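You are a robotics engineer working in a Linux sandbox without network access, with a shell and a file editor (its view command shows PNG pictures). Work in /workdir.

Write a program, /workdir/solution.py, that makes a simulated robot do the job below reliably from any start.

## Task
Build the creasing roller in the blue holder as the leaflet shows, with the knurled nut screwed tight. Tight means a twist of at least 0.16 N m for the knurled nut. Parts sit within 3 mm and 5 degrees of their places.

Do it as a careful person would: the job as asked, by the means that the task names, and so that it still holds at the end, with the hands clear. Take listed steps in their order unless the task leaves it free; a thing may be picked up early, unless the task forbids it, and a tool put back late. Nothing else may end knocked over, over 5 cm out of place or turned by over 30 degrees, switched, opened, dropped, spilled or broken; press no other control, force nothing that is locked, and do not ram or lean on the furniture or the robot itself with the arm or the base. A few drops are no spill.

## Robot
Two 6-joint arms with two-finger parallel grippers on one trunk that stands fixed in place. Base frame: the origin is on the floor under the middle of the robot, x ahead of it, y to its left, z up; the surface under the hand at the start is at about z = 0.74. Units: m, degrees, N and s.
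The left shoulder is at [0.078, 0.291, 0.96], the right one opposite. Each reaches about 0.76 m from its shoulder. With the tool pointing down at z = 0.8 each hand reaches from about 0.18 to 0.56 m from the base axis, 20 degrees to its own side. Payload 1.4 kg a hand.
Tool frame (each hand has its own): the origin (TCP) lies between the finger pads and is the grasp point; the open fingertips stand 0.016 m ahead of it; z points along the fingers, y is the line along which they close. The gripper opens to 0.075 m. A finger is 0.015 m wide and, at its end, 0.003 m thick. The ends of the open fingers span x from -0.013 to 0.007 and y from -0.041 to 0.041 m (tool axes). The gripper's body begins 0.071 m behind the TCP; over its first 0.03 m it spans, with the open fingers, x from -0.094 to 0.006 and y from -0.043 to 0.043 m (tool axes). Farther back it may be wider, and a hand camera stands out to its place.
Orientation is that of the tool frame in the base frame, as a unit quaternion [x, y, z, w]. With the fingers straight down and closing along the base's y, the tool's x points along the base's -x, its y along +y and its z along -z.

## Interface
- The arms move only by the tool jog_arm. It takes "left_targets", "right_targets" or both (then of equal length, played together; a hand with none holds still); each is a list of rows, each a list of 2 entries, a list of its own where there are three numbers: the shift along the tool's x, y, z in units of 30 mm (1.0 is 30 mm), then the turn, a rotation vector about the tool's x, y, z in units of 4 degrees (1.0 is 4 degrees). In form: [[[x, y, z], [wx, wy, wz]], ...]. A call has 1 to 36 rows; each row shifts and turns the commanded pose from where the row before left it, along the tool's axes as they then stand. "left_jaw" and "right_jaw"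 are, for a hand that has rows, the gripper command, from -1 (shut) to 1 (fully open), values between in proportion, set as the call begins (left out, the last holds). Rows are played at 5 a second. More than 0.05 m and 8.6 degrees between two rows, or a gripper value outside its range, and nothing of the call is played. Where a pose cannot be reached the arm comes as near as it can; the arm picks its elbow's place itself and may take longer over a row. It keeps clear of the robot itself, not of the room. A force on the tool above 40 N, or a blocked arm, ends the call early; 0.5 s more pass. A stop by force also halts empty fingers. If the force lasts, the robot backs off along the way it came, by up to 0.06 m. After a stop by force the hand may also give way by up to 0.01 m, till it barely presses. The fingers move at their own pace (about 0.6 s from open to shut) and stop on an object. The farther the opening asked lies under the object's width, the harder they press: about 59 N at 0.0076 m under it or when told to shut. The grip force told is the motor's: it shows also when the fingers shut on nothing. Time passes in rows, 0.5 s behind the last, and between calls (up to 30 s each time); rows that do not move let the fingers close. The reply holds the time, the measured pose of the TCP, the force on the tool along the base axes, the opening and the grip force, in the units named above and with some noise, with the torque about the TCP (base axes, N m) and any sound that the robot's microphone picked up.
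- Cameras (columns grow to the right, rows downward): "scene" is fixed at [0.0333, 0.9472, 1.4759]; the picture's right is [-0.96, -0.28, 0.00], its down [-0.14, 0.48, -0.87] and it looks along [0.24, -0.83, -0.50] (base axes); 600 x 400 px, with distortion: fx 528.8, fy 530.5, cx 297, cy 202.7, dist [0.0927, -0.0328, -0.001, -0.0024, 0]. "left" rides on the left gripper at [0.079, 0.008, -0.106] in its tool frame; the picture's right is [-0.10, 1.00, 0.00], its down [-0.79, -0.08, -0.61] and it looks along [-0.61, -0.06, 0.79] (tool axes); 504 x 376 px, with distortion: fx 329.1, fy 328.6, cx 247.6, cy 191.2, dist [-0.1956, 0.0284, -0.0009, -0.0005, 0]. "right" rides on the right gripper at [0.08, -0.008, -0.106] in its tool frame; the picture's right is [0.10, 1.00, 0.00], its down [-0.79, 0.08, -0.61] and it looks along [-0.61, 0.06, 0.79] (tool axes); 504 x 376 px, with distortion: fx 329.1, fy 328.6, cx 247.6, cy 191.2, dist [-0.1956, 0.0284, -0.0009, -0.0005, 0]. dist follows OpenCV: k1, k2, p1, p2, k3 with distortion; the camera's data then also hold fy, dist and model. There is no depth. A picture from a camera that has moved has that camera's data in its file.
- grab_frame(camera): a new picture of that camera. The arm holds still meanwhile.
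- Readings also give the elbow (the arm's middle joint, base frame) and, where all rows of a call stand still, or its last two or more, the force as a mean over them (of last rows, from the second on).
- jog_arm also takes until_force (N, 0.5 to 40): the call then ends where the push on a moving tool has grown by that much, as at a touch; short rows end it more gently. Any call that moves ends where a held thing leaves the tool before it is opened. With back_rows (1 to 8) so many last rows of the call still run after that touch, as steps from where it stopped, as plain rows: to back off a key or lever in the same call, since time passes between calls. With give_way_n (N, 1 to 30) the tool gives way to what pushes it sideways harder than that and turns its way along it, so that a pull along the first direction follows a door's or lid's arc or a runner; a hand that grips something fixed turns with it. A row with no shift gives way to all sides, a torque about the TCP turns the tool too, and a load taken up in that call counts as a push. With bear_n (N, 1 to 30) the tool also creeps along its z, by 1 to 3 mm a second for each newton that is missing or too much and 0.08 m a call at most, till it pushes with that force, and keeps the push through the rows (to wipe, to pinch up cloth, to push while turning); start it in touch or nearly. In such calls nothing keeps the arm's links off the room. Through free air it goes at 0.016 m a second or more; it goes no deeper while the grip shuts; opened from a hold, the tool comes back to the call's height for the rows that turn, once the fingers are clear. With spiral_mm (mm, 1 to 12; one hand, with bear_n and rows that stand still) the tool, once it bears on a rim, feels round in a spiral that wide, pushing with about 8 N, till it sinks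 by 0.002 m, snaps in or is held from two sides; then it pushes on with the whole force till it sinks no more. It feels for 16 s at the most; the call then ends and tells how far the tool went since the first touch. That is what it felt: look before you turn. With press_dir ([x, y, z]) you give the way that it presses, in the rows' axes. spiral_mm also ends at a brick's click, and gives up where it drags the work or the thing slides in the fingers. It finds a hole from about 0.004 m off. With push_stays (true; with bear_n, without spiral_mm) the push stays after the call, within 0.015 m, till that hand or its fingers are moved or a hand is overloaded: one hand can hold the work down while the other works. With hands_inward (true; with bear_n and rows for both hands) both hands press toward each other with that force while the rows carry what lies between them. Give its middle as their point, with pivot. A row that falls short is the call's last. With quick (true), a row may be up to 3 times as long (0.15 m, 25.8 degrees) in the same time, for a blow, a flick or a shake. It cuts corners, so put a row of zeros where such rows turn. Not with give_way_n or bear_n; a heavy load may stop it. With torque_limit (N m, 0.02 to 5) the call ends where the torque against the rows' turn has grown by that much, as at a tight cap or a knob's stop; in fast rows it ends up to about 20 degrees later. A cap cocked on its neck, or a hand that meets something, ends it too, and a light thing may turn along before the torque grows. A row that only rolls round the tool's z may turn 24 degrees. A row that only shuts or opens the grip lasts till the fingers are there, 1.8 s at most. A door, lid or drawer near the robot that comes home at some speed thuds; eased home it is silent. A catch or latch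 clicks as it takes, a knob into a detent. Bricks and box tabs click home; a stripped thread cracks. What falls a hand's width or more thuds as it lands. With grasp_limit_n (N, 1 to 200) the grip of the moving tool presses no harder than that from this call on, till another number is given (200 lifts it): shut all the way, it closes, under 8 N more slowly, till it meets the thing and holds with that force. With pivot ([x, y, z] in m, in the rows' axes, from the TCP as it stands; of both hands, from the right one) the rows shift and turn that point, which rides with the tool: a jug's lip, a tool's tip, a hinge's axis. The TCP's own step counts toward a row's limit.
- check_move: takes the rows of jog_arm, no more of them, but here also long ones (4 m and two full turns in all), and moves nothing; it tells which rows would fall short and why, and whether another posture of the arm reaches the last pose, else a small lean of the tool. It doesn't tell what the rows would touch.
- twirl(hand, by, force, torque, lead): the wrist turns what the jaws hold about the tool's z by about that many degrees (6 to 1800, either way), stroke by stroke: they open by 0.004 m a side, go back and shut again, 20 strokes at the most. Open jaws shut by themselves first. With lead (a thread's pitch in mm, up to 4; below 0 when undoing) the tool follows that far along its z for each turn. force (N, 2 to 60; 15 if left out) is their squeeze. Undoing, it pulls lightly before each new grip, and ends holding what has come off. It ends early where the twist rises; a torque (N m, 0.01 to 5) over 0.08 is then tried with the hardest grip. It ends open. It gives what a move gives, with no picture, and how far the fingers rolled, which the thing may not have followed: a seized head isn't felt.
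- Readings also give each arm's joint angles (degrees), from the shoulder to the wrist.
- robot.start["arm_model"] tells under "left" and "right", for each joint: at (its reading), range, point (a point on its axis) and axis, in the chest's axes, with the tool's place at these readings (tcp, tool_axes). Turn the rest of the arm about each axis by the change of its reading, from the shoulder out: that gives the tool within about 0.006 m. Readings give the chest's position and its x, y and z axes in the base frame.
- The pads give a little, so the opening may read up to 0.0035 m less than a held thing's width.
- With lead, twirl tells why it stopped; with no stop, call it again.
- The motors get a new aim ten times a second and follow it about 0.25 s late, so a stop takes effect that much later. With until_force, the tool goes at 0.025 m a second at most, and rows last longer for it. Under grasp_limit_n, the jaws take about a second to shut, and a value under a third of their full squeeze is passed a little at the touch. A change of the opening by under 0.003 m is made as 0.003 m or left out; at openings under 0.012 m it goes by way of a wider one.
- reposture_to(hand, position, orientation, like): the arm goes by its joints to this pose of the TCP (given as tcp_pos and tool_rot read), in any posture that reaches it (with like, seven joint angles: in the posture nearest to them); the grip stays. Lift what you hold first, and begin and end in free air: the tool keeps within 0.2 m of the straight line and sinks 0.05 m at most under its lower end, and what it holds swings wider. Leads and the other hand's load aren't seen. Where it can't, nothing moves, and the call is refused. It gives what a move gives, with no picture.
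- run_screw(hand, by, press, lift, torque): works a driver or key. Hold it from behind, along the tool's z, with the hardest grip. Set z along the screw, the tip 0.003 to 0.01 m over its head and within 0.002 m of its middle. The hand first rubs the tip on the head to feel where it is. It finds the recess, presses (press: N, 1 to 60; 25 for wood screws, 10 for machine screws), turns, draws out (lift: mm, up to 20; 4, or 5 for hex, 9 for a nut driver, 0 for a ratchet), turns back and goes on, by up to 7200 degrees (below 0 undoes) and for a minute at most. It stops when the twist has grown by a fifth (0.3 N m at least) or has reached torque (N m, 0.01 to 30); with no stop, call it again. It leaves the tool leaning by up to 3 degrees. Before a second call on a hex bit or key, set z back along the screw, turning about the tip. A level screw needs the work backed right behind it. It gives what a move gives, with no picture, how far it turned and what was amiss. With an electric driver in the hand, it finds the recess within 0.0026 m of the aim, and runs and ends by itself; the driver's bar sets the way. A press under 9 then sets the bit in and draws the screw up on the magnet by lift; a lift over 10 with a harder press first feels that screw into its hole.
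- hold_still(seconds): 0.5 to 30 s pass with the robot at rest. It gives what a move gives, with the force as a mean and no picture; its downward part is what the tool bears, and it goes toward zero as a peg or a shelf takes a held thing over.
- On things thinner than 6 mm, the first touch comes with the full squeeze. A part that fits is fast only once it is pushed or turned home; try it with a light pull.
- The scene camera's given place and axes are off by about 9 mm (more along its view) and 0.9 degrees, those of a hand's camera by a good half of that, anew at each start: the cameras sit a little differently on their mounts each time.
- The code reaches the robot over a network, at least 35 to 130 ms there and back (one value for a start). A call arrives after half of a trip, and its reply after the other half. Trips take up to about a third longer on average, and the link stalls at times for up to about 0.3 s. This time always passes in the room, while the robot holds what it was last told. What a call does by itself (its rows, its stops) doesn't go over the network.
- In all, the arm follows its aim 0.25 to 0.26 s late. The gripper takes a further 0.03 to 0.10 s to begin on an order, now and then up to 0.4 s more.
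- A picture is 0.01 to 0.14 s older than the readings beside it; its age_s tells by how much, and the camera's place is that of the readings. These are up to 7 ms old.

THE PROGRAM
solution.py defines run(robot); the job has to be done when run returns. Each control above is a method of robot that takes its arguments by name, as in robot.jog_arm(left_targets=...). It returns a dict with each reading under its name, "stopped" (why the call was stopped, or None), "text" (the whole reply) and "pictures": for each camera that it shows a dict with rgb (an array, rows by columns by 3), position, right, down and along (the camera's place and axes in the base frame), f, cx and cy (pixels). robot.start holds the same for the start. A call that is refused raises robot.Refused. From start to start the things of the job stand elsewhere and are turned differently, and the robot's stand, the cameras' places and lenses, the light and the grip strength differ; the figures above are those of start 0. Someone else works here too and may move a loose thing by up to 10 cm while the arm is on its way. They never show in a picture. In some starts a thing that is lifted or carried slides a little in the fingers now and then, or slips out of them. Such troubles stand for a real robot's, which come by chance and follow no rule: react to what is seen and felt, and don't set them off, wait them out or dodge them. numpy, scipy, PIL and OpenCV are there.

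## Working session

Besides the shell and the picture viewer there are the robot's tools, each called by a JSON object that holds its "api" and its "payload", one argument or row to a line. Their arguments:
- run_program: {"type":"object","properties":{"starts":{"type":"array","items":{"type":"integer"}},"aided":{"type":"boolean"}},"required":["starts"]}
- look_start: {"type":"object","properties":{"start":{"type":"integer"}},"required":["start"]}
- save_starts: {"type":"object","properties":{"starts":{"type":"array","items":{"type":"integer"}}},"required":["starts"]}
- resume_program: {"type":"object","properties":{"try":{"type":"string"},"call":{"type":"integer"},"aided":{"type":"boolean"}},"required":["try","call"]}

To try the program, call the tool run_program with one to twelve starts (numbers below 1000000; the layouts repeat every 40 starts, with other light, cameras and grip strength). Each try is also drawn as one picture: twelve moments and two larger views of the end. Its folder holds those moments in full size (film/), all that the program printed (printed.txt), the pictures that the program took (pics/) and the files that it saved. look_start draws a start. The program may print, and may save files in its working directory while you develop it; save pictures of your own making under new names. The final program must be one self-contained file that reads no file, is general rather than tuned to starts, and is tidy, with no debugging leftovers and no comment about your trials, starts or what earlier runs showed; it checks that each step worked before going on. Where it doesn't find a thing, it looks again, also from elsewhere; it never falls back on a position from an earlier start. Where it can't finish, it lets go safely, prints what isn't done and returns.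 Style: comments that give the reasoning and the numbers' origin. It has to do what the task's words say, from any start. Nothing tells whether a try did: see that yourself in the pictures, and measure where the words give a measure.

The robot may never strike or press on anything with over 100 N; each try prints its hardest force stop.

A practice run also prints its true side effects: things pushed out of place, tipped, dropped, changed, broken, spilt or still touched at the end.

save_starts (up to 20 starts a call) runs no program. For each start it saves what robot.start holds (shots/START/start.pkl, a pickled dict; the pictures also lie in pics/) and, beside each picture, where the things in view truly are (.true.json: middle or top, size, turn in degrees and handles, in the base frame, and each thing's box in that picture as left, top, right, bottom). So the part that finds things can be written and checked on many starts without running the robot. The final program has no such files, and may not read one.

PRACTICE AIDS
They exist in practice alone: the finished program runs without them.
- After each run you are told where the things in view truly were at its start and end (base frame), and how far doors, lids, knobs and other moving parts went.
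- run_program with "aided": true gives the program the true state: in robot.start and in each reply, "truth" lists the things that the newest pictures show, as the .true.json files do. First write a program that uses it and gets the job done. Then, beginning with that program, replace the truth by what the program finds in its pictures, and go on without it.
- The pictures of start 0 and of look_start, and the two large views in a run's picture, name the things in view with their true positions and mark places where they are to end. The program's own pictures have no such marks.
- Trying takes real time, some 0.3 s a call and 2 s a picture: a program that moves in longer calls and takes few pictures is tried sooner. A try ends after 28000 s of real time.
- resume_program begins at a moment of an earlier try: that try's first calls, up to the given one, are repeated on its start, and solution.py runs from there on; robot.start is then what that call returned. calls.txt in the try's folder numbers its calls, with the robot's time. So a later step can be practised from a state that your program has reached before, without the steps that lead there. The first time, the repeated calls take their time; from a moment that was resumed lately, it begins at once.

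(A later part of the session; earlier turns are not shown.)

```bash
cd /workdir; cat src/c_map.py src/d_motion.py
```

```text
# ----------------------------------------------------------------------------------------
# The map: where things lie and what the arms' errors are, fitted together to all pictures.
# ----------------------------------------------------------------------------------------
class Mark:
    """A thing at one place. When it is moved, it gets a new mark."""

    def __init__(self, kind, index):
        self.kind, self.slot = kind, slice(index, index + 3)
        self.seen = 0
        self.gone = False


# slack is the part of the joints' errors that is new in each picture.
View = namedtuple("View", "name angles levers slack camera sightings")


class Map:
    SLACK = np.radians(0.03)    # what the arm's model leaves unexplained, per joint
    FINGERTIPS = np.array([(0.006, side * (WIDE / 2 + 0.0015), 0.016) for side in (-1, 1)])

    def __init__(self, start):
        self.arms = arms = {name: Kinematics(start, name) for name in ("left", "right")}
        self.slots = {name: slice(i * Kinematics.COUNT, (i + 1) * Kinematics.COUNT)
                      for i, name in enumerate(arms)}
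        self.spread = np.tile(Kinematics.SPREAD, len(arms))
        self.prior = np.concatenate([arm.usual for arm in arms.values()])
        self.values = self.prior.copy()
        self.links = {name: arm.flawed(arm.usual) for name, arm in arms.items()}
        self.views, self.marks = [], []
        self.tips = {name: ([], []) for name in arms}
        self.lens = {name: Camera(start["pictures"][name]) for name in arms}

    def errors(self, name):
        return self.values[self.slots[name]]

    def place(self, mark):
        return self.values[mark.slot]

    def seat(self, name):
        """The camera's true pose in the tool frame."""
        return self.arms[name].seat @ nudge(self.errors(name)[Kinematics.SEAT])

    def aim(self, view):
        """Sets the view's camera to its true pose; returns how the errors move it."""
        view.camera.pose, slope = self.arms[view.name].camera(self.errors(view.name), view)
        return slope

    def misfit(self, view):
        """The view's misfits (px), and their slopes by the values and by its slack."""
        motion, pairs = self.aim(view), view.sightings
        counts = [len(s.points) for _, s in pairs]
        points = np.vstack([apply(placed(self.place(m)), s.points) for m, s in pairs])
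        pixels = np.vstack([s.pixels for _, s in pairs])
        normals = np.vstack([s.normals for _, s in pairs])
        misfit = ((pixels - view.camera.project(points)) * normals).sum(1)
        by_point = np.einsum("ni,nij->nj", normals, view.camera.slope(points))
        by_arm = np.hstack([-by_point,
                            np.cross(by_point, points - view.camera.pose[:3, 3])]) @ motion
        slope = np.zeros((len(misfit), len(self.values)))
        slope[:, self.slots[view.name]] = by_arm
        for (mark, _), end, count in zip(pairs, np.cumsum(counts), counts):
            rows = slice(end - count, end)
            spoke = points[rows, :2] - self.place(mark)[:2]
            x, y = by_point[rows, :2].T
            slope[rows, mark.slot] = np.stack([x, y, y * spoke[:, 0] - x * spoke[:, 1]], 1)
        return misfit, slope, by_arm[:, 5:36:6]

    def note_fingertips(self, name, photo):
        self.lens[name].pose = self.arms[name].seat
        for found, pixel in zip(self.tips[name], self.lens[name].project(self.FINGERTIPS)):
            tip = find_fingertip(photo, pixel)
            if tip is not None:
                found.append(tip)

    def tip_misfit(self, name):
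        """The open fingertips in the picture tie the camera to the hand that carries it."""
        camera, points = self.lens[name], self.FINGERTIPS
        camera.pose = self.seat(name)
        misfit = np.array([np.median(found, 0) for found in self.tips[name]]) - camera.project(points)
        by_point = camera.slope(points)
        by_turn = np.cross(by_point, (points - camera.pose[:3, 3])[:, None])
        slope = np.zeros((4, len(self.values)))
        slope[:, self.slots[name]][:, Kinematics.SEAT] = np.concatenate(
            [-by_point @ camera.pose[:3, :3], by_turn @ camera.pose[:3, :3]], 2).reshape(4, 6)
        return misfit.ravel(), slope

    def refine(self, tolerance):
        """One Gauss-Newton step, with each view's slack eliminated.

        Misfits of more than about three times the tolerance (px) count for little.
        """
        normal = np.diag(self.spread ** -2)
        pull = (self.prior - self.values) / self.spread ** 2
        for name, tips in self.tips.items():
            if all(tips):
                misfit, slope = self.tip_misfit(name)
                normal += slope.T @ slope / 0.3 ** 2
                pull += slope.T @ misfit / 0.3 ** 2
        follow = []
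        for view in filter(lambda v: v.sightings, self.views):
            misfit, slope, by_slack = self.misfit(view)
            sigma = np.concatenate([s.sigma for _, s in view.sightings])
            weights = 1 / sigma ** 2 / (1 + (misfit / 3) ** 2 / (sigma ** 2 + tolerance ** 2)) ** 2
            own = np.linalg.inv(by_slack.T * weights @ by_slack + np.eye(6) / self.SLACK ** 2)
            shared = by_slack.T * weights @ slope
            own_pull = by_slack.T * weights @ misfit - view.slack / self.SLACK ** 2
            normal += slope.T * weights @ slope - shared.T @ own @ shared
            pull += slope.T * weights @ misfit - shared.T @ own @ own_pull
            follow.append((view, own @ own_pull, own @ shared))
        step = np.linalg.solve(normal, pull)
        self.values += step
        self.links = {name: arm.flawed(self.errors(name)) for name, arm in self.arms.items()}
        for view, alone, shared in follow:
            view.slack[:] += alone - shared @ step

    def mark(self, kind, place):
        """A new mark at (x, y, yaw)."""
        self.marks.append(Mark(kind, len(self.values)))
        self.values, self.prior = np.append(self.values, place), np.append(self.prior, place)
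        self.spread = np.append(self.spread, (0.1, 0.1, 1.0))
        return self.marks[-1]

    def confirm(self, mark):
        """Things cannot overlap, so what else was marked where this one lies is gone."""
        for other in self.marks:
            if (other is not mark and other.kind is not HOLDER
                    and np.linalg.norm((self.place(other) - self.place(mark))[:2]) < 0.024):
                other.gone = True
        return mark

    def renew(self, mark, shift=(0, 0)):
        """A new mark for a thing that may have shifted, so that earlier pictures don't hold it."""
        return self.confirm(self.mark(mark.kind, self.place(mark) + (*shift, 0)))

    def pair(self, view, sighting, reach):
        """Books a sighting on the nearest mark of its kind within reach, or on a new one."""
        place = view.camera.at_height(sighting.middle, TABLE + sighting.kind.height)[:2]
        near = [(np.linalg.norm(self.place(m)[:2] - place), m) for m in self.marks
                if m.kind is sighting.kind and not m.gone]
        distance, mark = min(near, key=lambda both: both[0], default=(np.inf, None))
        if distance >= reach:
            mark = self.mark(sighting.kind, (*place, sighting.yaw))
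        # A square looks the same every quarter turn.
        quarters = round((sighting.yaw - self.place(mark)[2]) / (np.pi / 2))
        view.sightings.append(
            (mark, sighting._replace(points=apply(spun(90 * quarters), sighting.points))))
        mark.seen += 1

    def note_bare(self, view, photo):
        """Marks at which the picture shows bare mat are gone."""
        for mark in self.marks:
            kind = mark.kind
            if kind is HOLDER or any(mark is seen for seen, _ in view.sightings):
                continue
            radius = 0.7 * kind.half if kind is BLOCK else (kind.face + kind.bore) / 2
            top = np.append(self.place(mark)[:2], TABLE + kind.height) + circle(radius)
            if photo.shows(top).all() and has_tint(photo.tones_at(top), "mat").mean() > 0.6:
                mark.gone = True

    def calibrate(self, shots, search):
        """The first fit, from (photo, view) pairs taken while the errors were unknown."""
        # The same thing may show centimetres apart at first, so only its kind tells which it
        # is; the two creasing wheels have to wait for the second round.
        self.views = [view for _, view in shots]
        for reach, tolerances in ((np.inf, (30, 30, 10, 3, 3, 1, 1)), (0.012, (3, 3, 1, 1)),
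                                  (0.003, (1, 0, 0))):
            count = len(self.arms) * Kinematics.COUNT
            self.values, self.prior, self.spread = (
                numbers[:count] for numbers in (self.values, self.prior, self.spread))
            self.marks = []
            for photo, view in shots:
                view.sightings.clear()
                self.aim(view)
                for sighting in search(photo):
                    if reach < 1 or sighting.kind is not CREASING_WHEEL:
                        self.pair(view, sighting, reach)
                if reach < 0.01:
                    self.note_bare(view, photo)
            for tolerance in tolerances:
                self.refine(tolerance)
        for view in self.views:
            self.aim(view)
        # Where pictures disagree on what lies at a place, the most of them are believed.
        for mark in sorted(self.marks, key=lambda m: -m.seen):
            if not mark.gone:
                self.confirm(mark)

    def strays(self, view):
        """The view's (mark, sighting) pairs that are more than a pixel off."""
        if not view.sightings:
            return []
        ends = np.cumsum([len(sighting.points) for _, sighting in view.sightings])
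        return [pair for pair, misfit in zip(view.sightings, np.split(self.misfit(view)[0], ends))
                if np.sqrt(np.mean(misfit ** 2)) > 1.0]

    def add(self, view, photo, sightings):
        """Takes in a later picture."""
        self.views.append(view)
        for sighting in sightings:
            self.pair(view, sighting, 0.015)
        for tolerance in (2, 0.5, 0):
            self.refine(tolerance)
        # What won't fit its mark has been moved a little, unless it is the fixed holder.
        for stray in self.strays(view):
            note("  stray", stray[0].kind.name)
            view.sightings[:] = [pair for pair in view.sightings if pair is not stray]
            if stray[0].kind is not HOLDER:
                self.pair(view, stray[1]._replace(yaw=self.place(stray[0])[2]), 0)
        for mark, _ in view.sightings:
            self.confirm(mark)
        self.aim(view)
        self.note_bare(view, photo)


# ----------------------------------------------------------------------------------------
# Moving a hand to true poses.
# ----------------------------------------------------------------------------------------
STILL = [[0, 0, 0], [0, 0, 0]]
GAIN = 0.7      # each move scatters by about 0.4 mm, so a miss is not taken out in full


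def line(a, b, step=0.02, angle=6.0):
    """Poses along the straight way from a to b, both included."""
    six = gap(a, b)
    count = max(np.linalg.norm(six[:3]) / step, np.degrees(np.linalg.norm(six[3:])) / angle, 1)
    return [moved(a, six * t) for t in np.linspace(0, 1, int(np.ceil(count)) + 1)]


def hand_balls(opening):
    """Balls (x, y, z, radius) in the tool frame that cover fingers, gripper and camera."""
    fingers = []
    for side in (-1, 1):
        end, base = finger_corners(opening, side).reshape(2, 2, 2, 3)
        for up, across in product(np.linspace(0, 1, 8), np.linspace(0, 1, 8)):
            level = end + up * (base - end)
            fingers.extend(level[0] + across * (level[1] - level[0]))
    rail = [(x, y, -0.078, 0.007) for x, y in product(np.linspace(-0.087, 0, 7),
                                                      np.linspace(-0.04, 0.04, 7))]
    stalk = [(x, 0, -0.128, 0.014) for x in (0.0, 0.02, 0.04, 0.06)]
    return np.vstack([np.c_[fingers, np.zeros(len(fingers))], rail, stalk,
                      [(0.083, 0, -0.122, 0.028), (-0.044, 0, -0.115, 0.036)]])


def carried(frame, balls):
    return np.c_[apply(frame, balls[:, :3]), balls[:, 3]]


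def balls_round(kind):
    return np.c_[np.vstack([circle(kind.radius), circle(kind.radius, kind.height)]), np.zeros(48)]


class Held:
    """A thing in the fingers: the tool's pose in its frame, and the opening that it gives."""

    def __init__(self, kind, grip, width):
        self.kind, self.grip, self.width = kind, grip, width

    def measure(self, photo, tool, standing):
        """Brings the grip up to date with a picture; says whether the thing shows as it should."""
        frame, pad = tool @ inverse(self.grip), apply(self.grip, PAD)
        # Where it was just gripped, its size in the picture tells how deep it sits.
        fit = find_top(photo, self.kind, frame, 0.001 if standing else 1e-5)
        if not standing and (np.linalg.norm(fit.values[:2]) > 0.0003 or fit.support < 0.6):
            # A picture hardly tells a slide down from one toward the camera, but weight makes
            # a thing slide down, by some millimetres, and swing by some degrees on the pads.
            # The long spindle can go much farther than a ring.
            guess, spread = fit.values, np.array([0.0006, 0.0006, 0.003, 0.06])
            if self.kind is SPINDLE:
                guess = find_flange(photo, frame, pad)
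                spread += abs(guess[:4])
            fit = fit_top(photo, self.kind, frame, spread, guess, pad)
        self.last = fit.values * (1e3, 1e3, 1e3, 57.3, 1e3), fit.support  # DEV
        if fit.support < 0.5:
            return False
        self.grip = inverse(slid(fit.values, pad)) @ self.grip
        return True


class Hand:
    """One arm. All poses here are true ones, on the map; the readings stay inside."""

    def __init__(self, robot, name, chart):
        self.robot, self.name, self.chart, self.arm = robot, name, chart, chart.arms[name]
        self.side = 1 if name == "left" else -1
        self.angles, self.play, self.slack = self.arm.zero, np.zeros(6), np.zeros(6)
        self.held = None
        self.misreads = []          # the tool by each picture, seen from the tool as read
        self.read(robot.start)

    def read(self, reply):
        self.reply = reply
        self.opening = reply[self.name + "_opening"]
        *vector, scalar = unit(np.array(reply[self.name + "_tool_rot"]))
        rotation = turn(2 * np.arctan2(np.linalg.norm(vector), scalar) * unit(np.array(vector)))
        # The joint angles are rounded to 0.1 degrees, nearly 1 mm; the tool's place is finer.
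        rounded = np.radians(reply[self.name + "_joint angles"])[self.arm.joints]
        self.reading = pose(reply[self.name + "_tcp_pos"], rotation)
        misread = np.median(self.misreads or [np.zeros(3)], 0)
        angles = self.arm.solve(self.reading @ pose(misread), rounded)[0]
        # A motor that turns back first crosses its joint's play.
        width = abs(Kinematics.USUAL[Kinematics.PLAY]) + np.radians(0.02)
        self.play = np.clip(self.play + (angles - self.angles) / width, -1, 1)
        self.angles = angles
        return reply

    def true_angles(self, angles):
        return angles + self.arm.levers(angles, self.play) @ self.chart.errors(self.name) + self.slack

    def frames(self, angles):
        """Where the joints and the tool truly are when these angles are read."""
        return self.arm.chain(self.true_angles(angles), self.chart.links[self.name])

    def tool(self, angles):
        return self.frames(angles)[6]

    @property
    def pose(self):
        return self.tool(self.angles)

    @property
    def held_frame(self):
        return self.pose @ inverse(self.held.grip)

    @property
    def load(self):
        """Balls in the tool frame round what the fingers hold."""
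        if self.held is None:
            return np.zeros((0, 4))
        return carried(inverse(self.held.grip), balls_round(self.held.kind))

    def reach(self, target, guess, caution=1.0):
        """Joint angles for a true pose, or None if they come near a joint's end."""
        angles, reached = self.arm.solve(target, guess, self.tool)
        if not reached:
            return None
        both = np.array([angles, self.true_angles(angles)])
        # The straighter the elbow, the farther it is off its reading and the less it follows it.
        read, true = both[:, 2] - Kinematics.STRAIGHT
        steady = min(read, true) > np.radians(6 + 8 * caution) and (
            abs(true - read) < (0.9 - 0.35 * caution) * np.tan(min(read, 1.5)))
        room = caution * np.radians([6, 6, 6, 4, 6, 4])
        inside = np.all((both > self.arm.low + room) & (both < self.arm.high - room))
        return angles if steady and inside else None

    def reach_toward(self, target, guess, caution, most):
        """The same, with the pose drawn in toward the shoulder as reach needs, by most at most."""
        inward = np.append(unit(self.arm.shoulder[:2] - target[:2, 3]), 0)
        for pull in np.arange(0, most + 0.01, 0.02):
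            angles = self.reach(pose(pull * inward) @ target, guess, caution)
            if angles is not None:
                return angles
        return None

    def bearing(self, place):
        """Direction of a place from the shoulder, in degrees."""
        return np.degrees(np.arctan2(*(np.asarray(place)[:2] - self.arm.shoulder[:2])[::-1]))

    def balls(self, angles, shape):
        """Balls round the hand, its wrist and its forearm at these joint angles."""
        frames = self.frames(angles)
        elbow, wrist, knuckle, roll = frames[2:6, :3, 3]
        limb = [(elbow + wrist) / 2, wrist, knuckle, 1.6 * knuckle - 0.6 * roll, roll]
        return np.vstack([carried(frames[6], shape), np.c_[limb, np.full(5, 0.045)]])

    def jog(self, rows, **options):
        """Plays rows, 36 to a call; says whether they all ran."""
        for first in range(0, len(rows), 36):
            reply = self.read(self.robot.jog_arm(
                **{self.name + "_targets": rows[first:first + 36]}, **options))
            if reply["stopped"]:
                note("  stopped:", reply["stopped"])
            # Empty fingers have either gone slack or shut.
            if self.held and (reply[self.name + "_gripper_force"] < 5 or self.opening < 0.005
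                              or "left the tool" in (reply["stopped"] or "")):
                kind, self.held = self.held.kind, None
                raise Slipped(self, kind)
            if reply["stopped"] or "out of reach" in reply["text"]:
                return False
        return True

    def jog_through(self, stops, **options):
        """Runs through joint angles; the first is where the command now stands."""
        way = stops[:1]
        for a, b in zip(stops, stops[1:]):
            way += list(np.linspace(a, b, int(abs(b - a).max() / np.radians(8)) + 2)[1:])
        tools = [self.arm.chain(angles)[6] for angles in way]
        steps = [inverse(a) @ b for a, b in zip(tools, tools[1:])]
        rows = [[(s[:3, 3] / 0.03).tolist(), (np.degrees(turn_vector(s[:3, :3])) / 4).tolist()]
                for s in steps]
        # After a brisk move the arm needs a moment more to come to rest.
        rests = min(1 + int(abs(way[-1] - way[-2]).max() / np.radians(1.5)), 3)
        return self.jog(rows + [STILL] * rests, **options)

    def follow(self, poses, **options):
        """Runs through true poses; the first is where the command now stands."""
        way = [self.angles]
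        for target in poses:
            way.append(self.arm.solve(target, way[-1], self.tool)[0])
        return self.jog_through(way[1:], **options)

    def slide(self, target, step=0.02, **options):
        return self.follow(line(self.pose, target, step), **options)

    def settle(self, target, across=0.0005, along=0.001, tries=6):
        """Creeps up on a pose. The joints stick, so each try adds what is still missing."""
        for _ in range(tries):
            miss = gap(self.pose, target)
            if (np.hypot(*miss[:2]) < across and abs(miss[2]) < along
                    and np.linalg.norm(miss[3:]) < np.radians(0.6)):
                return
            if not self.slide(moved(self.pose, GAIN * miss)):
                return

    def sink(self, target, step=0.004, push=0.009):
        """Goes down to a pose in short calls; returns how far above it the hand came to rest.

        In free air the hand trails its command by up to 5 mm. Where it trails by more than
        push, it bears on something, with about 1 N for each further millimetre.
        """
        lag = 0.0
        while True:
            before = self.pose
            miss = gap(before, target)
            if miss[2] > -0.0007:
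                return -miss[2]
            if lag > push:
                self.slide(raised(before, lag - 0.004))
                return -miss[2]
            shift = GAIN * miss
            shift[2] = max(miss[2] - 0.0005, -step)
            if not self.slide(moved(before, shift), max(step / 3, 0.002)):
                return -gap(self.pose, target)[2]
            lag += gap(before, self.pose)[2] - shift[2]

    def feel(self, width):
        """Bears down on a rim and spirals till what it holds sinks into the hole."""
        self.jog([STILL] * 3, bear_n=6, spiral_mm=1000 * width, press_dir=(-self.pose[2, :3]).tolist())

    def jaws(self, opening):
        self.held = None
        self.jog([STILL], **{self.name + "_jaw": float(np.clip(2 * opening / WIDE - 1, -1, 1))})

    def photo(self):
        """A new picture, and its view for the map."""
        photo = Photo(self.robot.grab_frame(camera=self.name)["pictures"][self.name])
        tool = photo.camera.pose @ inverse(self.arm.seat)
        self.misreads.append(apply(inverse(self.reading), tool[:3, 3]))
        self.angles = self.arm.solve(tool, self.angles)[0]
        view = View(self.name, self.angles, self.arm.levers(self.angles, self.play),
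                    self.slack.copy(), photo.camera, [])
        self.chart.aim(view)
        return photo, view

    def past_fingers(self, photo):
        """The picture without the fingers and the gripper's body."""
        body = np.array(list(product((0.006, -0.09), (-0.07, 0.07), (-0.064, -0.1))))
        for part in (finger_corners(self.opening, -1), finger_corners(self.opening, 1), body):
            photo = photo.without(apply(self.tool_in(photo), part))
        return photo

    def tool_in(self, photo):
        return photo.camera.pose @ inverse(self.chart.seat(self.name))


# An upright obstacle: a rectangle about a frame's origin, widened by a radius, up to top.
Post = namedtuple("Post", "frame half radius top")
# The robot's own shelf, and the wall on its right.
FIXTURES = [Post(pose(), (0.165, 0.44), 0.0, 0.855), Post(pose((0, -1, 0)), (2, 0.46), 0.0, 2.0)]
LEAFLET_TOP, LEAFLET_LEAN = 1.01, np.radians(28)


def bare_mat(photos):
    """Points on the table, 5 mm apart, and how much bare mat lies round each (m)."""
    mat = False
    for photo in photos:
        points, tones, seen = photo.plan(TABLE, (0.15, -0.6), (0.9, 0.6), 0.005)
        mat = mat | ndimage.binary_opening(has_tint(tones, "mat") & seen, np.ones((2, 2)))
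    return points, 0.005 * ndimage.distance_transform_edt(mat)


def leaflet_front(points, bare):
    """(y, x) along the foot of the leaflets: where a wide stretch without mat begins."""
    covered = ndimage.binary_opening(bare == 0, np.ones((14, 16)))      # larger than any part
    covered[points[..., 0] < 0.529], covered[-1] = False, True
    front = points[np.argmax(covered, 0), 0, 0] - 0.005
    return points[0, :, 1], ndimage.minimum_filter1d(front, 5)


def clearance(balls, posts, front):
    """How near these balls come to anything that stands on the table."""
    x, y, z, radius = balls.T
    edge = np.interp(y, *front)
    nearest = np.maximum((edge - x) * np.cos(LEAFLET_LEAN) + (z - TABLE) * np.sin(LEAFLET_LEAN),
                         z - LEAFLET_TOP)
    for post in posts:
        outside = abs(apply(inverse(post.frame), balls[:, :3])[:, :2]) - post.half
        beside = (np.linalg.norm(np.maximum(outside, 0), axis=1) + np.minimum(outside.max(1), 0)
                  - post.radius)
        above = z - post.top
        nearest = np.minimum(nearest, np.where((beside > 0) & (above > 0), np.hypot(beside, above),
                                               np.maximum(beside, above)))
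    return (nearest - radius).min()
```

```bash
cd /workdir; cat src/e_job.py
```

```text
# ----------------------------------------------------------------------------------------
# The bench: looking it over, getting about on it, choosing grips.
# ----------------------------------------------------------------------------------------
# The left hand's views (x, y, yaw, tilt); the right hand's are their mirror images. Together
# they show all of the mat within reach about three times, from varied postures.
SURVEY = ((0.28, 0.18, -15, 0), (0.44, 0.18, -15, 10), (0.40, 0.12, -75, 10),
          (0.40, 0.36, -90, -10), (0.32, 0.12, 45, 0), (0.40, 0.0, 75, -20),
          (0.44, 0.24, 90, -20))
SURVEY_LEVEL = 0.97             # the fingertips pass 5 cm over the spindle
PARKING = (0.25, 0.38, 1.0)
HANDY = (0.31, 0.0)             # both hands reach here with ease
HOLDER_TOP = TABLE + 0.034
BLOCK_LEVEL, SOCKET_LEVEL = TABLE + BLOCK.height - FOOT, HOLDER_TOP - FOOT      # of the foot's end
TIP_LEVEL = SOCKET_LEVEL + TIP
SPINDLE_GRIP = TIP - 0.068      # low on the shaft, with the tip just clear of the gripper's body
NUT_OPENING = 0.043


def holding(tilt, height):
    """The tool's pose in the frame of an upright thing that it holds at this height."""
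    return pose(height * UP - leaning(tilt) @ PAD, leaning(tilt))


def holding_ring(kind, tilt, spare=0.0025):
    """The same for a ring, with the fingers' lowest corner at least spare over its bottom."""
    slant = np.radians(abs(tilt))
    return holding(tilt, max(spare + 0.005 * np.cos(slant) + 0.006 * np.sin(slant),
                             kind.height / 2))


# pick and place are the yaws (degrees) of the thing's frame where it is taken and put.
Plan = namedtuple("Plan", "cost hand tilt grip opening pick place")


class Bench:
    def __init__(self, robot):
        self.chart = Map(robot.start)
        self.hands = [Hand(robot, name, self.chart) for name in self.chart.arms]
        self.mat = None
        self.front = ((0.0,), (0.53,))      # till the leaflets are seen, they may be that near
        self.holder = None
        self.in_block = True
        self.built = []                     # (radius, top) of what stands in the holder

    # -- Looking ---------------------------------------------------------------------------

    def marks(self, kind):
        """Where things of a kind were seen and not missed since, the best known first."""
        return sorted((m for m in self.chart.marks if m.kind is kind and not m.gone),
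                      key=lambda m: -m.seen)

    def frame(self, mark, z=TABLE):
        return raised(placed(self.chart.place(mark)), z)

    def axis(self, z):
        """The point of the mounted spindle at a level."""
        return self.frame(self.holder, z)[:3, 3]

    def shoot(self, hand):
        photo, view = hand.photo()
        if hand.opening > WIDE - 0.0004:
            self.chart.note_fingertips(hand.name, photo)
        return photo, view

    def search(self, photo):
        boxes = []
        # Under the roller, too little of the holder shows to go by.
        for kind in (BLOCK,) if self.built else (HOLDER, BLOCK):
            known = self.marks(kind)[:1] if self.holder else []
            box = known and trace_box(photo, kind, self.chart.place(known[0]), known=True)
            if not box and not (known and kind is HOLDER):
                box = find_box(photo, kind)
            boxes += [box] if box else []
        return boxes + find_rings(photo)

    def look(self, hand):
        """Takes a picture and brings the map and the hand's own pose up to date with it."""
        photo, view = self.shoot(hand)
        rest, bottom = hand.past_fingers(photo), HOLDER_TOP
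        if hand.held:
            rest = rest.without(carried(hand.tool_in(photo), hand.load)[:, :3], 15)
        for radius, top in self.built:
            rest = rest.without(apply(self.frame(self.holder, 0),
                                      np.vstack([circle(radius, bottom), circle(radius, top)])))
            bottom = top
        self.chart.add(view, rest, self.search(rest))
        hand.slack = view.slack
        return photo

    def lookouts(self, swing=0):
        return [(hand, spun(hand.side * yaw + swing, (x, hand.side * y, SURVEY_LEVEL))
                 @ pose(rotation=leaning(tilt)))
                for hand in self.hands for x, y, yaw, tilt in SURVEY]

    def survey(self):
        shots = []
        for swing in (0, 15):
            for hand, target in self.lookouts(swing):
                if hand.reach(target, hand.arm.zero) is not None:
                    self.travel(hand, target)
                    photo, view = self.shoot(hand)
                    shots.append((hand.past_fingers(photo), view))
            self.chart.calibrate(shots, self.search)
            if self.marks(HOLDER):
                break
        else:
            raise Trouble("the holder is nowhere to be seen")
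        self.holder = self.marks(HOLDER)[0]
        self.mat = bare_mat([photo for photo, _ in shots])
        self.front = leaflet_front(*self.mat)

    def find(self, kind, near):
        """A mark for a thing. If it has none, the views that show near best come first."""
        def offside(lookout):
            eye = lookout[1] @ lookout[0].arm.seat
            return -unit(np.append(near[:2], TABLE) - eye[:3, 3]) @ eye[:3, 2]

        for hand, target in sorted(self.lookouts(), key=offside) + self.lookouts(-15):
            if self.marks(kind):
                break
            if hand.reach(target, hand.arm.zero) is not None:
                note("  hunting", kind.name, hand.name)
                hand.jaws(WIDE)
                self.travel(hand, target)
                self.look(hand)
        if not self.marks(kind):
            raise Trouble("the %s is nowhere to be seen" % kind.name)
        return self.marks(kind)[0]

    def sight(self, hand, mark):
        """Looks for a thing at its mark; returns the mark it has now, or None if it's away."""
        photo = self.look(hand)
        for other, _ in self.chart.views[-1].sightings:
            if (other.kind is mark.kind and
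                    np.linalg.norm((self.chart.place(other) - self.chart.place(mark))[:2]) < 0.005):
                return other
        # Shade or a flat view may hide it from the search, but not from one who knows its circles.
        kind, level = (SPINDLE, BLOCK_LEVEL) if mark.kind is BLOCK else (mark.kind, TABLE)
        fit = find_top(hand.past_fingers(photo), kind, pose(self.frame(mark, level)[:3, 3]))
        note("  second sight", mark.kind.name, mark.gone, fit.support, fit.values * 1e3)
        if fit.support > 0.68:
            return self.chart.renew(mark, fit.values[:2])
        note("  not there", mark.kind.name, self.chart.place(mark))
        mark.gone = True
        return None

    # -- Getting about ---------------------------------------------------------------------

    def posts(self, but=None, spindle=True):
        posts = list(FIXTURES)
        for mark in self.chart.marks:
            if mark.gone or mark is but:
                continue
            frame, kind = self.frame(mark, 0), mark.kind
            if isinstance(kind, Ring):
                posts.append(Post(frame, (0, 0), kind.radius, TABLE + kind.height))
                continue
            posts.append(Post(frame, (kind.half, kind.half), 0, TABLE + kind.height))
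            if kind is BLOCK and self.in_block:
                posts.append(Post(frame, (0, 0), SHAFT_RADIUS, BLOCK_LEVEL + TIP))
            if kind is HOLDER:
                # Its ears run along y, whichever quarter turn the mark has.
                quarters = round(self.chart.place(mark)[2] / (np.pi / 2))
                posts.append(Post(frame @ spun(-90 * quarters), (0.012, 0.052), 0, TABLE + 0.012))
                posts += [Post(frame, (0, 0), radius, top) for radius, top in self.built if spindle]
        return posts

    def overhead(self, hand, angles):
        """A stop that has the hand and its load 3 cm over the spindle's tip, if there is one."""
        tool = hand.tool(angles)
        lowest = carried(tool, np.vstack([hand_balls(WIDE), hand.load]))[:, 2].min()
        found = hand.reach_toward(raised(tool, max(0.935 - lowest, 0)), angles, 1.0, 0.28)
        return [] if found is None else [found]

    def route(self, hand, goal):
        """The way through joint angles to a goal: straight if that is clear, else over the top."""
        shape, posts = np.vstack([hand_balls(hand.opening), hand.load]), self.posts()
        start = hand.angles
        rise, sink = (self.overhead(hand, angles) for angles in (start, goal))

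        def room(angles):
            balls = hand.balls(angles, shape)
            return min(clearance(balls, posts, self.front), balls[:, 2].min() - TABLE)

        enough = min(0.018, 0.8 * room(start), 0.8 * room(goal))
        options = []
        for stops in ([], sink, rise, rise + sink):
            stops, way = [start, *stops, goal], [start]
            for a, b in zip(stops, stops[1:]):
                # Even steps of at most 3 cm and 6 degrees of the tool.
                tools = [hand.arm.chain(a + t * (b - a))[6] for t in np.linspace(0, 1, 7)]
                count = 6 * max(max(np.linalg.norm(g[:3]) / 0.03, np.linalg.norm(g[3:]) / 0.105)
                                for g in map(gap, tools, tools[1:]))
                way += list(np.linspace(a, b, int(count) + 2)[1:])
            options.append((min(room(q) for a, b in zip(way, way[1:])
                                for q in ((a + b) / 2, b)), way))
            if options[-1][0] >= enough:
                break
        least, way = max(options, key=lambda option: option[0])
        if least < min(enough, 0.004) - 0.001:
            raise Trouble("no clear way for the %s hand" % hand.name)
        return way

    def travel(self, hand, target):
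        for other in self.hands:
            if other is not hand:
                self.park(other)
        self.drive(hand, target)

    def drive(self, hand, target):
        goal = hand.reach_toward(target, hand.arm.zero, 0.4, 0.06)
        if goal is None:
            raise Trouble("a place is out of the %s hand's reach" % hand.name)
        hand.slack = np.zeros(6)
        for _ in range(3):
            if hand.jog_through(self.route(hand, goal)):
                return
            hand.slide(raised(hand.pose, 0.02))
        raise Trouble("the %s arm was stopped on its way" % hand.name)

    def park(self, hand):
        target = pose(np.multiply(PARKING, (1, hand.side, 1)), leaning(0))
        if np.linalg.norm(gap(hand.pose, target)[:3]) > 0.04:
            self.drive(hand, target)

    # -- Choosing a grip -------------------------------------------------------------------

    def stance(self, hand, frame, grip, lifts, opening, posts):
        """The cost of working at these heights over a frame with this grip; None if it can't."""
        angles, shape, room = hand.arm.zero, hand_balls(opening), 1.0
        for lift in lifts:
            angles = hand.reach(raised(frame, lift) @ grip, angles)
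            if angles is None:
                return None
            room = min(room, clearance(hand.balls(angles, shape), posts, self.front))
        if room < 0.003:
            return None
        # A bent elbow and a wrist near its middle place the hand best.
        elbow = min(angles[2], hand.true_angles(angles)[2])
        return (max(0.015 - room, 0) / 0.004 + (angles[5] / 1.2) ** 2
                + max(np.radians(50) - elbow, 0) / 0.2)

    def plan_spindle(self, block):
        source, socket = self.frame(block, BLOCK_LEVEL), self.frame(self.holder, SOCKET_LEVEL)
        plans = []
        for hand, tilt in product(self.hands, (15, 25, 35, 45, 55)):
            grip = holding(tilt, SPINDLE_GRIP)
            # The foot fits the socket every quarter turn.
            for yaw in range(0, 90, 15):
                both = []
                for frame, but in ((source, block), (socket, None)):
                    ahead = hand.bearing(frame[:3, 3]) - np.degrees(turn_vector(frame[:3, :3])[2])
                    first = yaw + 90 * np.floor((ahead - yaw) / 90)
                    options = [(self.stance(hand, frame @ spun(a), grip, (0.045, 0), 0.05,
                                            self.posts(but)), a) for a in (first, first + 90)]
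                    both += sorted((cost, a) for cost, a in options if cost is not None)[:1]
                if len(both) == 2:
                    plans.append(Plan(both[0][0] + both[1][0] + tilt / 15, hand, tilt, grip, 0.05,
                                      both[0][1], both[1][1]))
        return min(plans, key=lambda plan: plan.cost, default=None)

    def best_stance(self, hand, place, grip, lifts, opening, posts):
        """(cost, yaw) of the best way to turn the hand about a round thing, or None."""
        best = None
        for offset in (0, 15, -15, 30, -30, 45, -45, 60, -60, 75, -75, 90, -90, 105, -105):
            if best and best[0] < (np.radians(abs(offset)) / 1.2) ** 2:
                break
            yaw = hand.bearing(place) + offset
            cost = self.stance(hand, spun(yaw, place), grip, lifts, opening, posts)
            if cost is not None and (best is None or cost < best[0]):
                best = (cost, yaw)
        return best

    def plan_ring(self, mark, goal, lifts, tilts):
        """The cheapest hand and tilt that take a ring from its mark to a goal, or None."""
        kind, best = mark.kind, None
        # Among close neighbours the fingers open less far.
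        for opening in (2 * kind.radius + 0.02, 2 * kind.radius + 0.009):
            for tilt, hand in product(tilts, self.hands):
                grip, cost = holding_ring(kind, tilt), abs(tilt - 10) / 10
                if best and best.cost < cost:
                    continue
                place = self.best_stance(hand, goal, grip, lifts, opening, self.posts(mark, False))
                pick = place and self.best_stance(hand, self.frame(mark)[:3, 3], grip, (0.05, 0),
                                                  opening, self.posts(mark))
                if pick and (best is None or cost + pick[0] + place[0] < best.cost):
                    best = Plan(cost + pick[0] + place[0], hand, tilt, grip, opening, pick[1], place[1])
            if best:
                break
        return best

    def plan_strokes(self):
        """The hand and grip that turn the nut farthest in one go, and the first and last yaw."""
        options, tip, posts = [], self.axis(TIP_LEVEL), self.posts(spindle=False)
        for hand, tilt in product(self.hands, range(10, 45, 5)):
            grip, ends = holding_ring(NUT, tilt, 0.0045), []
            for way in (1, -1):
                yaws = hand.bearing(tip) + way * np.arange(0, 91, 6)
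                fits = [self.stance(hand, spun(yaw, tip), grip, (-NUT_ENTRY,), NUT_OPENING, posts)
                        is not None for yaw in yaws]
                ends.append(yaws[max((fits + [False]).index(False) - 1, 0)])
            options.append((ends[0] - ends[1] - 2 * tilt, hand, grip, *ends))
        return max(options, key=lambda option: (option[3] - option[4] >= 48, option[0]))[1:]

    def free_spot(self, near):
        """The place on the mat nearest to near that has room for a ring and the fingers."""
        points, bare = self.mat
        spots = points[bare > 0.035]
        posts = self.posts()
        for spot in spots[np.argsort(np.linalg.norm(spots[:, :2] - near[:2], axis=1))][::3]:
            if (clearance(np.array([[*spot, 0.0]]), posts, self.front) > 0.055
                    and np.linalg.norm(spot - self.axis(TABLE)) > 0.11):
                return spot
        raise Trouble("there is no room on the mat")
```

```bash
cd /workdir; cat src/f_steps.py
```

```text
# ----------------------------------------------------------------------------------------
# The job itself.
# ----------------------------------------------------------------------------------------
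BACK = pose((-0.05, 0, 0.03))   # the way by which open fingers leave the spindle
TRIES = 8
# A bore catches the tip from 1.4 mm (nut) or 2.5 mm off. If that fails twice, the aim is varied
# in steps of that size, along the camera's view (x) and across it.
AIMS = np.array([(0, 0), (0, 0), (-1, 0), (0, 0), (0, 1), (0, -1), (1, 0), (-1, 1), (-1, -1)])
# A hand that leans by more than 30 degrees sees too little of the bore in its fingers to aim
# it. A ring that needs such a lean, or one toward the robot, is first put down elsewhere.
DIRECT_TILTS = (10, 15, 20, 0, 25, 30)
ALL_TILTS = (10, 0, 20, -10, 30, 35, -20, 40, 45, 50)


class Job(Bench):

    # -- Holding ---------------------------------------------------------------------------

    def measure_held(self, hand, standing=False):
        """Takes a picture and brings the grip up to date with it; returns the picture."""
        photo, held = self.look(hand), hand.held
        seen = held.measure(photo, hand.tool_in(photo), standing)
        note("  held", *held.last, "at", (hand.pose @ inverse(held.grip))[:3, 3] * 1e3, truth(self, held.kind.name))
        if not seen:
            raise Askew("the %s sits badly in the fingers" % held.kind.name)
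        return photo

    def grasp(self, hand, kind, frame, width):
        """Shuts the fingers on a thing that stands at a frame; says whether they have it."""
        # 4 mm under the width gives about 30 N. That is ample for a ring, and fingers that
        # cannot snap shut do not flick it away if it slips. The spindle needs the full grip.
        hand.jaws(0 if kind is SPINDLE else width - 0.004)
        note("  grasp", hand.opening, width, hand.reply[hand.name + "_gripper_force"])
        if abs(hand.opening - width) > 0.0025:
            return False
        hand.held = Held(kind, inverse(frame) @ hand.pose, hand.opening)
        try:
            if kind is SPINDLE or frame[2, :3] @ hand.pose[:3, 2] < -np.cos(np.radians(33)):
                self.measure_held(hand, standing=True)
        except Askew:
            return False
        return True

    def set_down(self, hand, spot, yaw):
        """Stands what the hand holds on the mat."""
        held = hand.held
        self.travel(hand, spun(yaw, spot + 0.04 * UP) @ held.grip)
        hand.slide(spun(yaw, spot + 0.015 * UP) @ held.grip, 0.008)
        hand.sink(spun(yaw, spot - 0.01 * UP) @ held.grip, push=0.007)
        hand.jaws(held.width + 0.02)
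        hand.slide(raised(hand.pose, 0.05), 0.01)
        self.look(hand)

    def empty_hands(self):
        for hand in self.hands:
            if hand.held:
                hand.slide(raised(hand.pose, 0.02), 0.005)
                spot = self.free_spot(HANDY)
                self.set_down(hand, spot, hand.bearing(spot))

    def sits(self, hand, kind, level):
        """Whether a picture shows a part's top round the spindle, with its bottom at a level."""
        photo = hand.past_fingers(self.look(hand))
        middle = self.axis(level + kind.height)
        toward = unit((photo.camera.pose[:3, 3] - middle) * (1, 1, 0))
        face = np.vstack([circle(0.0085), circle(kind.radius - 0.004)])
        # The shaft hides a strip of the far half.
        face = face[(face @ toward > 0) | (abs(face @ np.cross(UP, toward)) > 0.008)]
        points = middle + face + np.vstack([np.zeros(3), circle(0.002, count=8)])[:, None]
        shown = photo.shows(points)
        tinted = has_tint(photo.tones_at(points), kind.tint) & shown
        shares = tinted.sum(1) / np.maximum(shown.sum(1), len(face) / 2)
        note("  sits", kind.name, round(shares.max(), 2), round(shown.mean(), 2), truth(self, kind.name))
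        return shares.max() > 0.6

    def inspect(self, hand, kind, level):
        """The same from where the hand is and, in case of doubt, from other sides."""
        if self.sits(hand, kind, level):
            return True
        spot = self.axis(level + kind.height + 0.05)
        for offset in (0, 35, -35):
            target = spun(hand.bearing(spot) + offset, spot) @ pose((-0.07, 0, 0)) @ holding(25, 0)
            if hand.reach(target, hand.arm.zero) is not None:
                self.travel(hand, target)
                if self.sits(hand, kind, level):
                    return True
        return False

    # -- The spindle -----------------------------------------------------------------------

    def take_spindle(self):
        """Grips the spindle in its block; returns the plan."""
        near = self.axis(TABLE)
        for _ in range(TRIES):
            block = self.find(BLOCK, near)
            near, plan = self.chart.place(block), self.plan_spindle(block)
            if plan is None:
                # Something beyond the table may have looked like it.
                block.gone = True
                continue
            hand = plan.hand
            note("spindle", hand.name, round(plan.cost, 2), plan.tilt)

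            def source():
                return self.frame(block, BLOCK_LEVEL) @ spun(plan.pick)

            hand.jaws(plan.opening)
            self.travel(hand, source() @ BACK @ plan.grip)
            block = self.sight(hand, block)
            if not block:
                continue
            hand.slide(raised(source(), 0.008) @ plan.grip, 0.01)
            block = self.sight(hand, block)
            if block:
                hand.sink(source() @ plan.grip)
                hand.settle(source() @ plan.grip, 0.0007, 0.002)
                # The block is loose, and may shift a little in the grip and again in the lift.
                block = self.chart.renew(block)
                if self.grasp(hand, SPINDLE, source(), 2 * SHAFT_RADIUS):
                    self.chart.renew(block)
                    self.in_block = False
                    return plan
                hand.jaws(plan.opening)
            hand.slide(hand.pose @ inverse(plan.grip) @ BACK @ plan.grip)
        raise Trouble("the spindle could not be gripped")

    def carry(self, hand, goal):
        """Brings the held spindle to a frame; returns a picture of it there.

        It goes low and in stages of 5 cm: if it slides, its foot meets the mat before its
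        tip has left the fingers, and the next picture shows that before it has dragged far.
        """
        for _ in range(3 * TRIES):
            try:
                photo = self.measure_held(hand)
            except Askew:
                hand.slide(raised(hand.pose, 0.008), 0.004)
                continue
            stages = line(hand.held_frame, goal, 0.05, 30)
            missing = gap(stages[0], goal)
            if missing[2] > 0.006:
                # Rising, the hand trails its command by about 5 mm.
                hand.slide(raised(hand.pose, missing[2] + 0.005), 0.004)
            elif np.linalg.norm(missing[:2]) > 0.005 or np.linalg.norm(missing[3:]) > 0.04:
                stages[1][2, 3] = goal[2, 3]
                hand.slide(stages[1] @ hand.held.grip, 0.012)
            else:
                return photo
        raise Trouble("the spindle could not be carried to the holder")

    def mount_spindle(self):
        plan = self.take_spindle()
        hand, held, yaw = plan.hand, plan.hand.held, plan.place
        yaw += TWIST  # DEV

        def over(lift, y=0.0):
            """The spindle's frame with its foot's end so high over the holder's top."""
            return self.frame(self.holder, HOLDER_TOP + lift) @ spun(yaw) @ pose((0, y, 0))

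        for attempt in range(TRIES):
            if attempt:
                # It may have turned in the fingers. Beside the socket, the foot shows well.
                photo = self.carry(hand, over(0.016, 0.018 * (-1) ** attempt))
                foot = find_foot(photo, hand.held_frame)
                if foot is not None:
                    yaw -= (yaw + foot + 45) % 90 - 45
                note("  yaw", yaw, plan.place)
            self.carry(hand, over(0.016))
            hand.sink(over(0.003) @ held.grip)
            with suppress(Askew):
                self.measure_held(hand)
                hand.settle(over(0.003) @ held.grip, 0.0004, 0.0025)
                note("  aimed", gap(over(0), hand.held_frame)[:3] * 1e3)
                if hand.sink(over(-0.008) @ held.grip, 0.003) > 0.004:
                    hand.feel(0.003)
                    note("  felt", gap(over(0), hand.held_frame)[:3] * 1e3)
                hand.sink(over(-FOOT - 0.001) @ held.grip, 0.005)
                # It is only let go where a picture shows at least half of its foot in the socket.
                self.measure_held(hand)
                if hand.held_frame[2, 3] < HOLDER_TOP - FOOT / 2:
                    break
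        else:
            raise Trouble("the spindle's foot would not go into the socket")
        hand.jaws(plan.opening)
        hand.slide(over(-FOOT) @ BACK @ held.grip, 0.01)
        self.built = [(FLANGE_RADIUS, SOCKET_LEVEL + FLANGE), (SHAFT_RADIUS, TIP_LEVEL)]
        if not self.inspect(hand, SPINDLE, SOCKET_LEVEL):
            raise Trouble("the spindle does not stand in the holder")

    # -- The rings -------------------------------------------------------------------------

    def pick(self, mark, plan):
        """Takes a ring off the mat; says whether the hand has it."""
        hand, kind = plan.hand, mark.kind

        def source():
            return spun(plan.pick, self.frame(mark)[:3, 3])

        def clear():
            return mark and self.stance(hand, source(), plan.grip, (0,), plan.opening - 0.002,
                                        self.posts(mark)) is not None

        hand.jaws(plan.opening)
        self.travel(hand, raised(source(), 0.05) @ plan.grip)
        mark = self.sight(hand, mark)
        if not clear():
            return False
        hand.slide(raised(source(), kind.height / 2 + 0.012) @ plan.grip, 0.008)
        mark = self.sight(hand, mark)
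        if clear():
            hand.sink(source() @ plan.grip, 0.008)
            hand.settle(source() @ plan.grip, 0.001, 0.002)
            mark.gone = True
            if not self.grasp(hand, kind, source(), 2 * kind.radius):
                hand.jaws(plan.opening)
        hand.slide(raised(hand.pose, max(TABLE + 0.06 - hand.pose[2, 3], 0.001)), 0.01)
        return hand.held is not None

    def fetch(self, kind, near):
        """Gets a ring into a hand that can bring it over the spindle; returns the plan."""
        failed = []
        for _ in range(TRIES):
            mark = self.find(kind, near)
            near, spot = self.chart.place(mark), None
            # A lean of the hand that has failed twice is not tried again.
            direct, other = ([tilt for tilt in tilts if failed.count(tilt) < 2]
                             for tilts in (DIRECT_TILTS, ALL_TILTS))
            plan = self.plan_ring(mark, self.axis(TIP_LEVEL), (0.022, -0.05), direct)
            if plan is None:
                spot = self.free_spot(HANDY)
                plan = self.plan_ring(mark, spot, (0.04, 0), other)
            if plan is None:
                # Something beyond the table may have looked like it.
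                mark.gone = True
                continue
            note(kind.name, plan.hand.name, round(plan.cost, 2), plan.tilt, spot)
            if not self.pick(mark, plan):
                failed.append(plan.tilt)
            elif spot is None:
                return plan
            else:
                self.set_down(plan.hand, spot, plan.place)
                near = spot
        raise Trouble("the %s could not be gripped" % kind.name)

    def thread_on(self, plan, level):
        """Brings the held ring over the tip and down the spindle, as near to a level as it goes."""
        hand, held = plan.hand, plan.hand.held
        kind, tip = held.kind, self.axis(TIP_LEVEL)
        aside = kind.radius + 0.018

        def over(lift, x=0.0, y=0.0):
            return spun(plan.place, tip) @ pose((x, y, lift)) @ held.grip

        self.travel(hand, over(0.022, y=aside))
        for attempt, aim in enumerate(AIMS * (kind.bore - END_RADIUS)):
            if attempt % 3 == 0:
                # From beside it, one picture shows both the ring and the tip.
                for side in (aside, -aside):
                    hand.slide(over(0.022, y=side), 0.01)
                    photo = hand.past_fingers(self.measure_held(hand))
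                    seen = find_tip(photo, self.axis(TIP_LEVEL), spun(hand.bearing(tip))[:3, 1])
                    note("  tip", seen is not None, seen is not None and (seen - self.axis(TIP_LEVEL)) * 1e3, self.axis(TIP_LEVEL) * 1e3, truth(self, "spindle"))
                    if seen is not None:
                        tip = seen
                        break
                hand.slide(over(0.022), 0.01)
            hand.slide(over(0.013, *aim), 0.005)
            hand.sink(over(0.005, *aim))
            self.measure_held(hand)
            hand.settle(over(0.003, *aim), 0.0005, 0.0015)
            note("  aimed", gap(over(0), hand.pose)[:3] * 1e3)
            if hand.sink(over(-0.009, *aim), 0.003) < 0.004:
                break
            note("  on the tip")
            hand.slide(over(0.022), 0.005)
        else:
            raise Askew("the %s would not go over the tip" % kind.name)
        # The tip must stay 5 mm short of the gripper's body; the ring slides the rest.
        depth = min(TIP_LEVEL - level - 0.001,
                    apply(held.grip, PAD)[2] - 0.076 / held.grip[2, 2] - 0.011)
        rest = hand.sink(over(-min(depth, 0.03)), 0.005), hand.sink(over(-depth), 0.012)
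        note("  down", np.array(rest) * 1e3, round(depth, 4))
        hand.jaws(2 * kind.radius + 0.016)
        hand.slide(hand.pose @ inverse(held.grip) @ BACK @ held.grip, 0.01)

    def stack(self, kind):
        level = TIP_LEVEL - NUT_ENTRY if kind is NUT else self.built[-2][1]
        near = HANDY
        for _ in range(TRIES):
            try:
                self.empty_hands()
                plan = self.fetch(kind, near)
                self.thread_on(plan, level)
                if not self.inspect(plan.hand, kind, level):
                    raise Trouble("the %s has not gone down to its place" % kind.name)
                break
            except Askew as trouble:
                print("Trying again: %s." % trouble)
            except Slipped as slip:
                print("Trying again: %s." % slip)
                note(slip)
                hand, near = slip.hand, slip.hand.pose[:3, 3]
                hand.jaws(WIDE)
                hand.slide(raised(hand.pose, 0.03), 0.01)
                # It may have fallen right onto the spindle.
                if (np.linalg.norm((near - self.axis(TIP_LEVEL))[:2]) < 0.03
                        and self.inspect(hand, kind, level)):
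                    break
        else:
            raise Trouble("%d tries were not enough" % TRIES)
        self.built.insert(-1, (kind.radius, level + kind.height))

    # -- The nut ---------------------------------------------------------------------------

    def screw_nut(self):
        hand, grip, first, last = self.plan_strokes()
        note("strokes", hand.name, round(np.degrees(np.arcsin(grip[0, 2]))), first, last)
        seat, turned, snug = self.built[-3][1], 0.0, False

        def at(yaw, lift=0.0):
            level = max(TIP_LEVEL - NUT_ENTRY - PITCH * turned / 360, seat)
            return spun(yaw, self.axis(TIP_LEVEL) + (level + lift - TIP_LEVEL) * UP) @ grip

        def yaw_now():
            frame = hand.pose @ inverse(grip)
            return np.degrees(np.arctan2(frame[1, 0], frame[0, 0]))

        middle = (first + last) / 2
        hand.jaws(NUT_OPENING)
        self.travel(hand, at(middle, 0.03))
        self.look(hand)
        hand.slide(at(middle, 0.03), 0.01)
        hand.slide(at(middle, 0.008), 0.008)
        hand.sink(at(middle))
        # The nut has about six turns to go, and up to one more before its thread takes.
        while turned < 10 * 360:
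            yaws = np.linspace(yaw_now(), first, int(abs(first - yaw_now()) / 7) + 2)
            hand.follow([hand.pose] + [at(yaw) for yaw in yaws[1:]])
            self.look(hand)
            hand.settle(at(first), 0.001, 0.0015, 3)
            hand.jaws(0)
            if abs(hand.opening - 2 * NUT.radius) > 0.003:
                raise Trouble("the fingers missed the nut")
            if snug and self.tighten(hand, [at(yaw) for yaw in np.arange(first, last, -2)[:36]]):
                break
            if not snug:
                # Aiming 2 mm low presses the nut into its thread with about 2 N.
                snug = not hand.follow([at(first)] + [at(yaw, -0.002 - PITCH * (first - yaw) / 360)
                                                      for yaw in np.arange(first - 6, last - 1, -6)],
                                       torque_limit=0.2)
            else:
                snug = False
            note("  stroke", round(turned), round(yaw_now()), gap(at(yaw_now()), hand.pose)[:3] * 1e3,
                 hand.reply[hand.name + "_ft_torque"], snug, truth(self, NUT.name))
            turned += first - yaw_now()
            hand.jaws(NUT_OPENING)
        else:
            raise Trouble("the nut turns without getting tight")
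        hand.jaws(NUT_OPENING)
        hand.slide(raised(hand.pose, 0.03), 0.01)
        if turned < 4.5 * 360 or not self.inspect(hand, NUT, seat):
            raise Trouble("the nut is stiff, but not down on the collar")

    def tighten(self, hand, poses):
        """Turns on in small steps; says whether the twist has passed 0.16 N m for sure."""
        twists = []
        for step in zip(poses, poses[1:]):
            hand.follow(step)
            twists.append(hand.reply[hand.name + "_ft_torque"][2])
            if twists[-1] > 0.42:
                break
        note("  twists", twists)
        # The wrist's friction adds up to 0.1 N m to the reading.
        return len(twists) > 1 and np.mean(twists[-2:]) > 0.16 + 0.1

    def let_go(self):
        """Leaves nothing in the fingers, and both hands out of the way."""
        self.empty_hands()
        for hand in self.hands:
            hand.jaws(min(hand.opening + 0.012, WIDE))
            self.park(hand)


def run(robot):
    job = Job(robot)
    steps = [("look the bench over", job.survey),
             ("put the spindle into the holder", job.mount_spindle),
             *[("put the %s on" % kind.name, partial(job.stack, kind)) for kind in (*STACK, NUT)],
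             ("screw the nut tight", job.screw_nut),
             ("take the hands away", job.let_go)]
    for number, (name, step) in enumerate(steps):
        try:
            step()
            mark_step(job, number)
        except (Trouble, robot.Refused) as trouble:
            print("Could not %s: %s." % (name, trouble))
            print("Not done: %s." % "; ".join(name for name, _ in steps[number:]))
            try:
                job.let_go()
            except (Trouble, robot.Refused) as trouble:
                print("Could not take the hands away: %s." % trouble)
            return
    print("The creasing roller is built and its nut is tight.")
```

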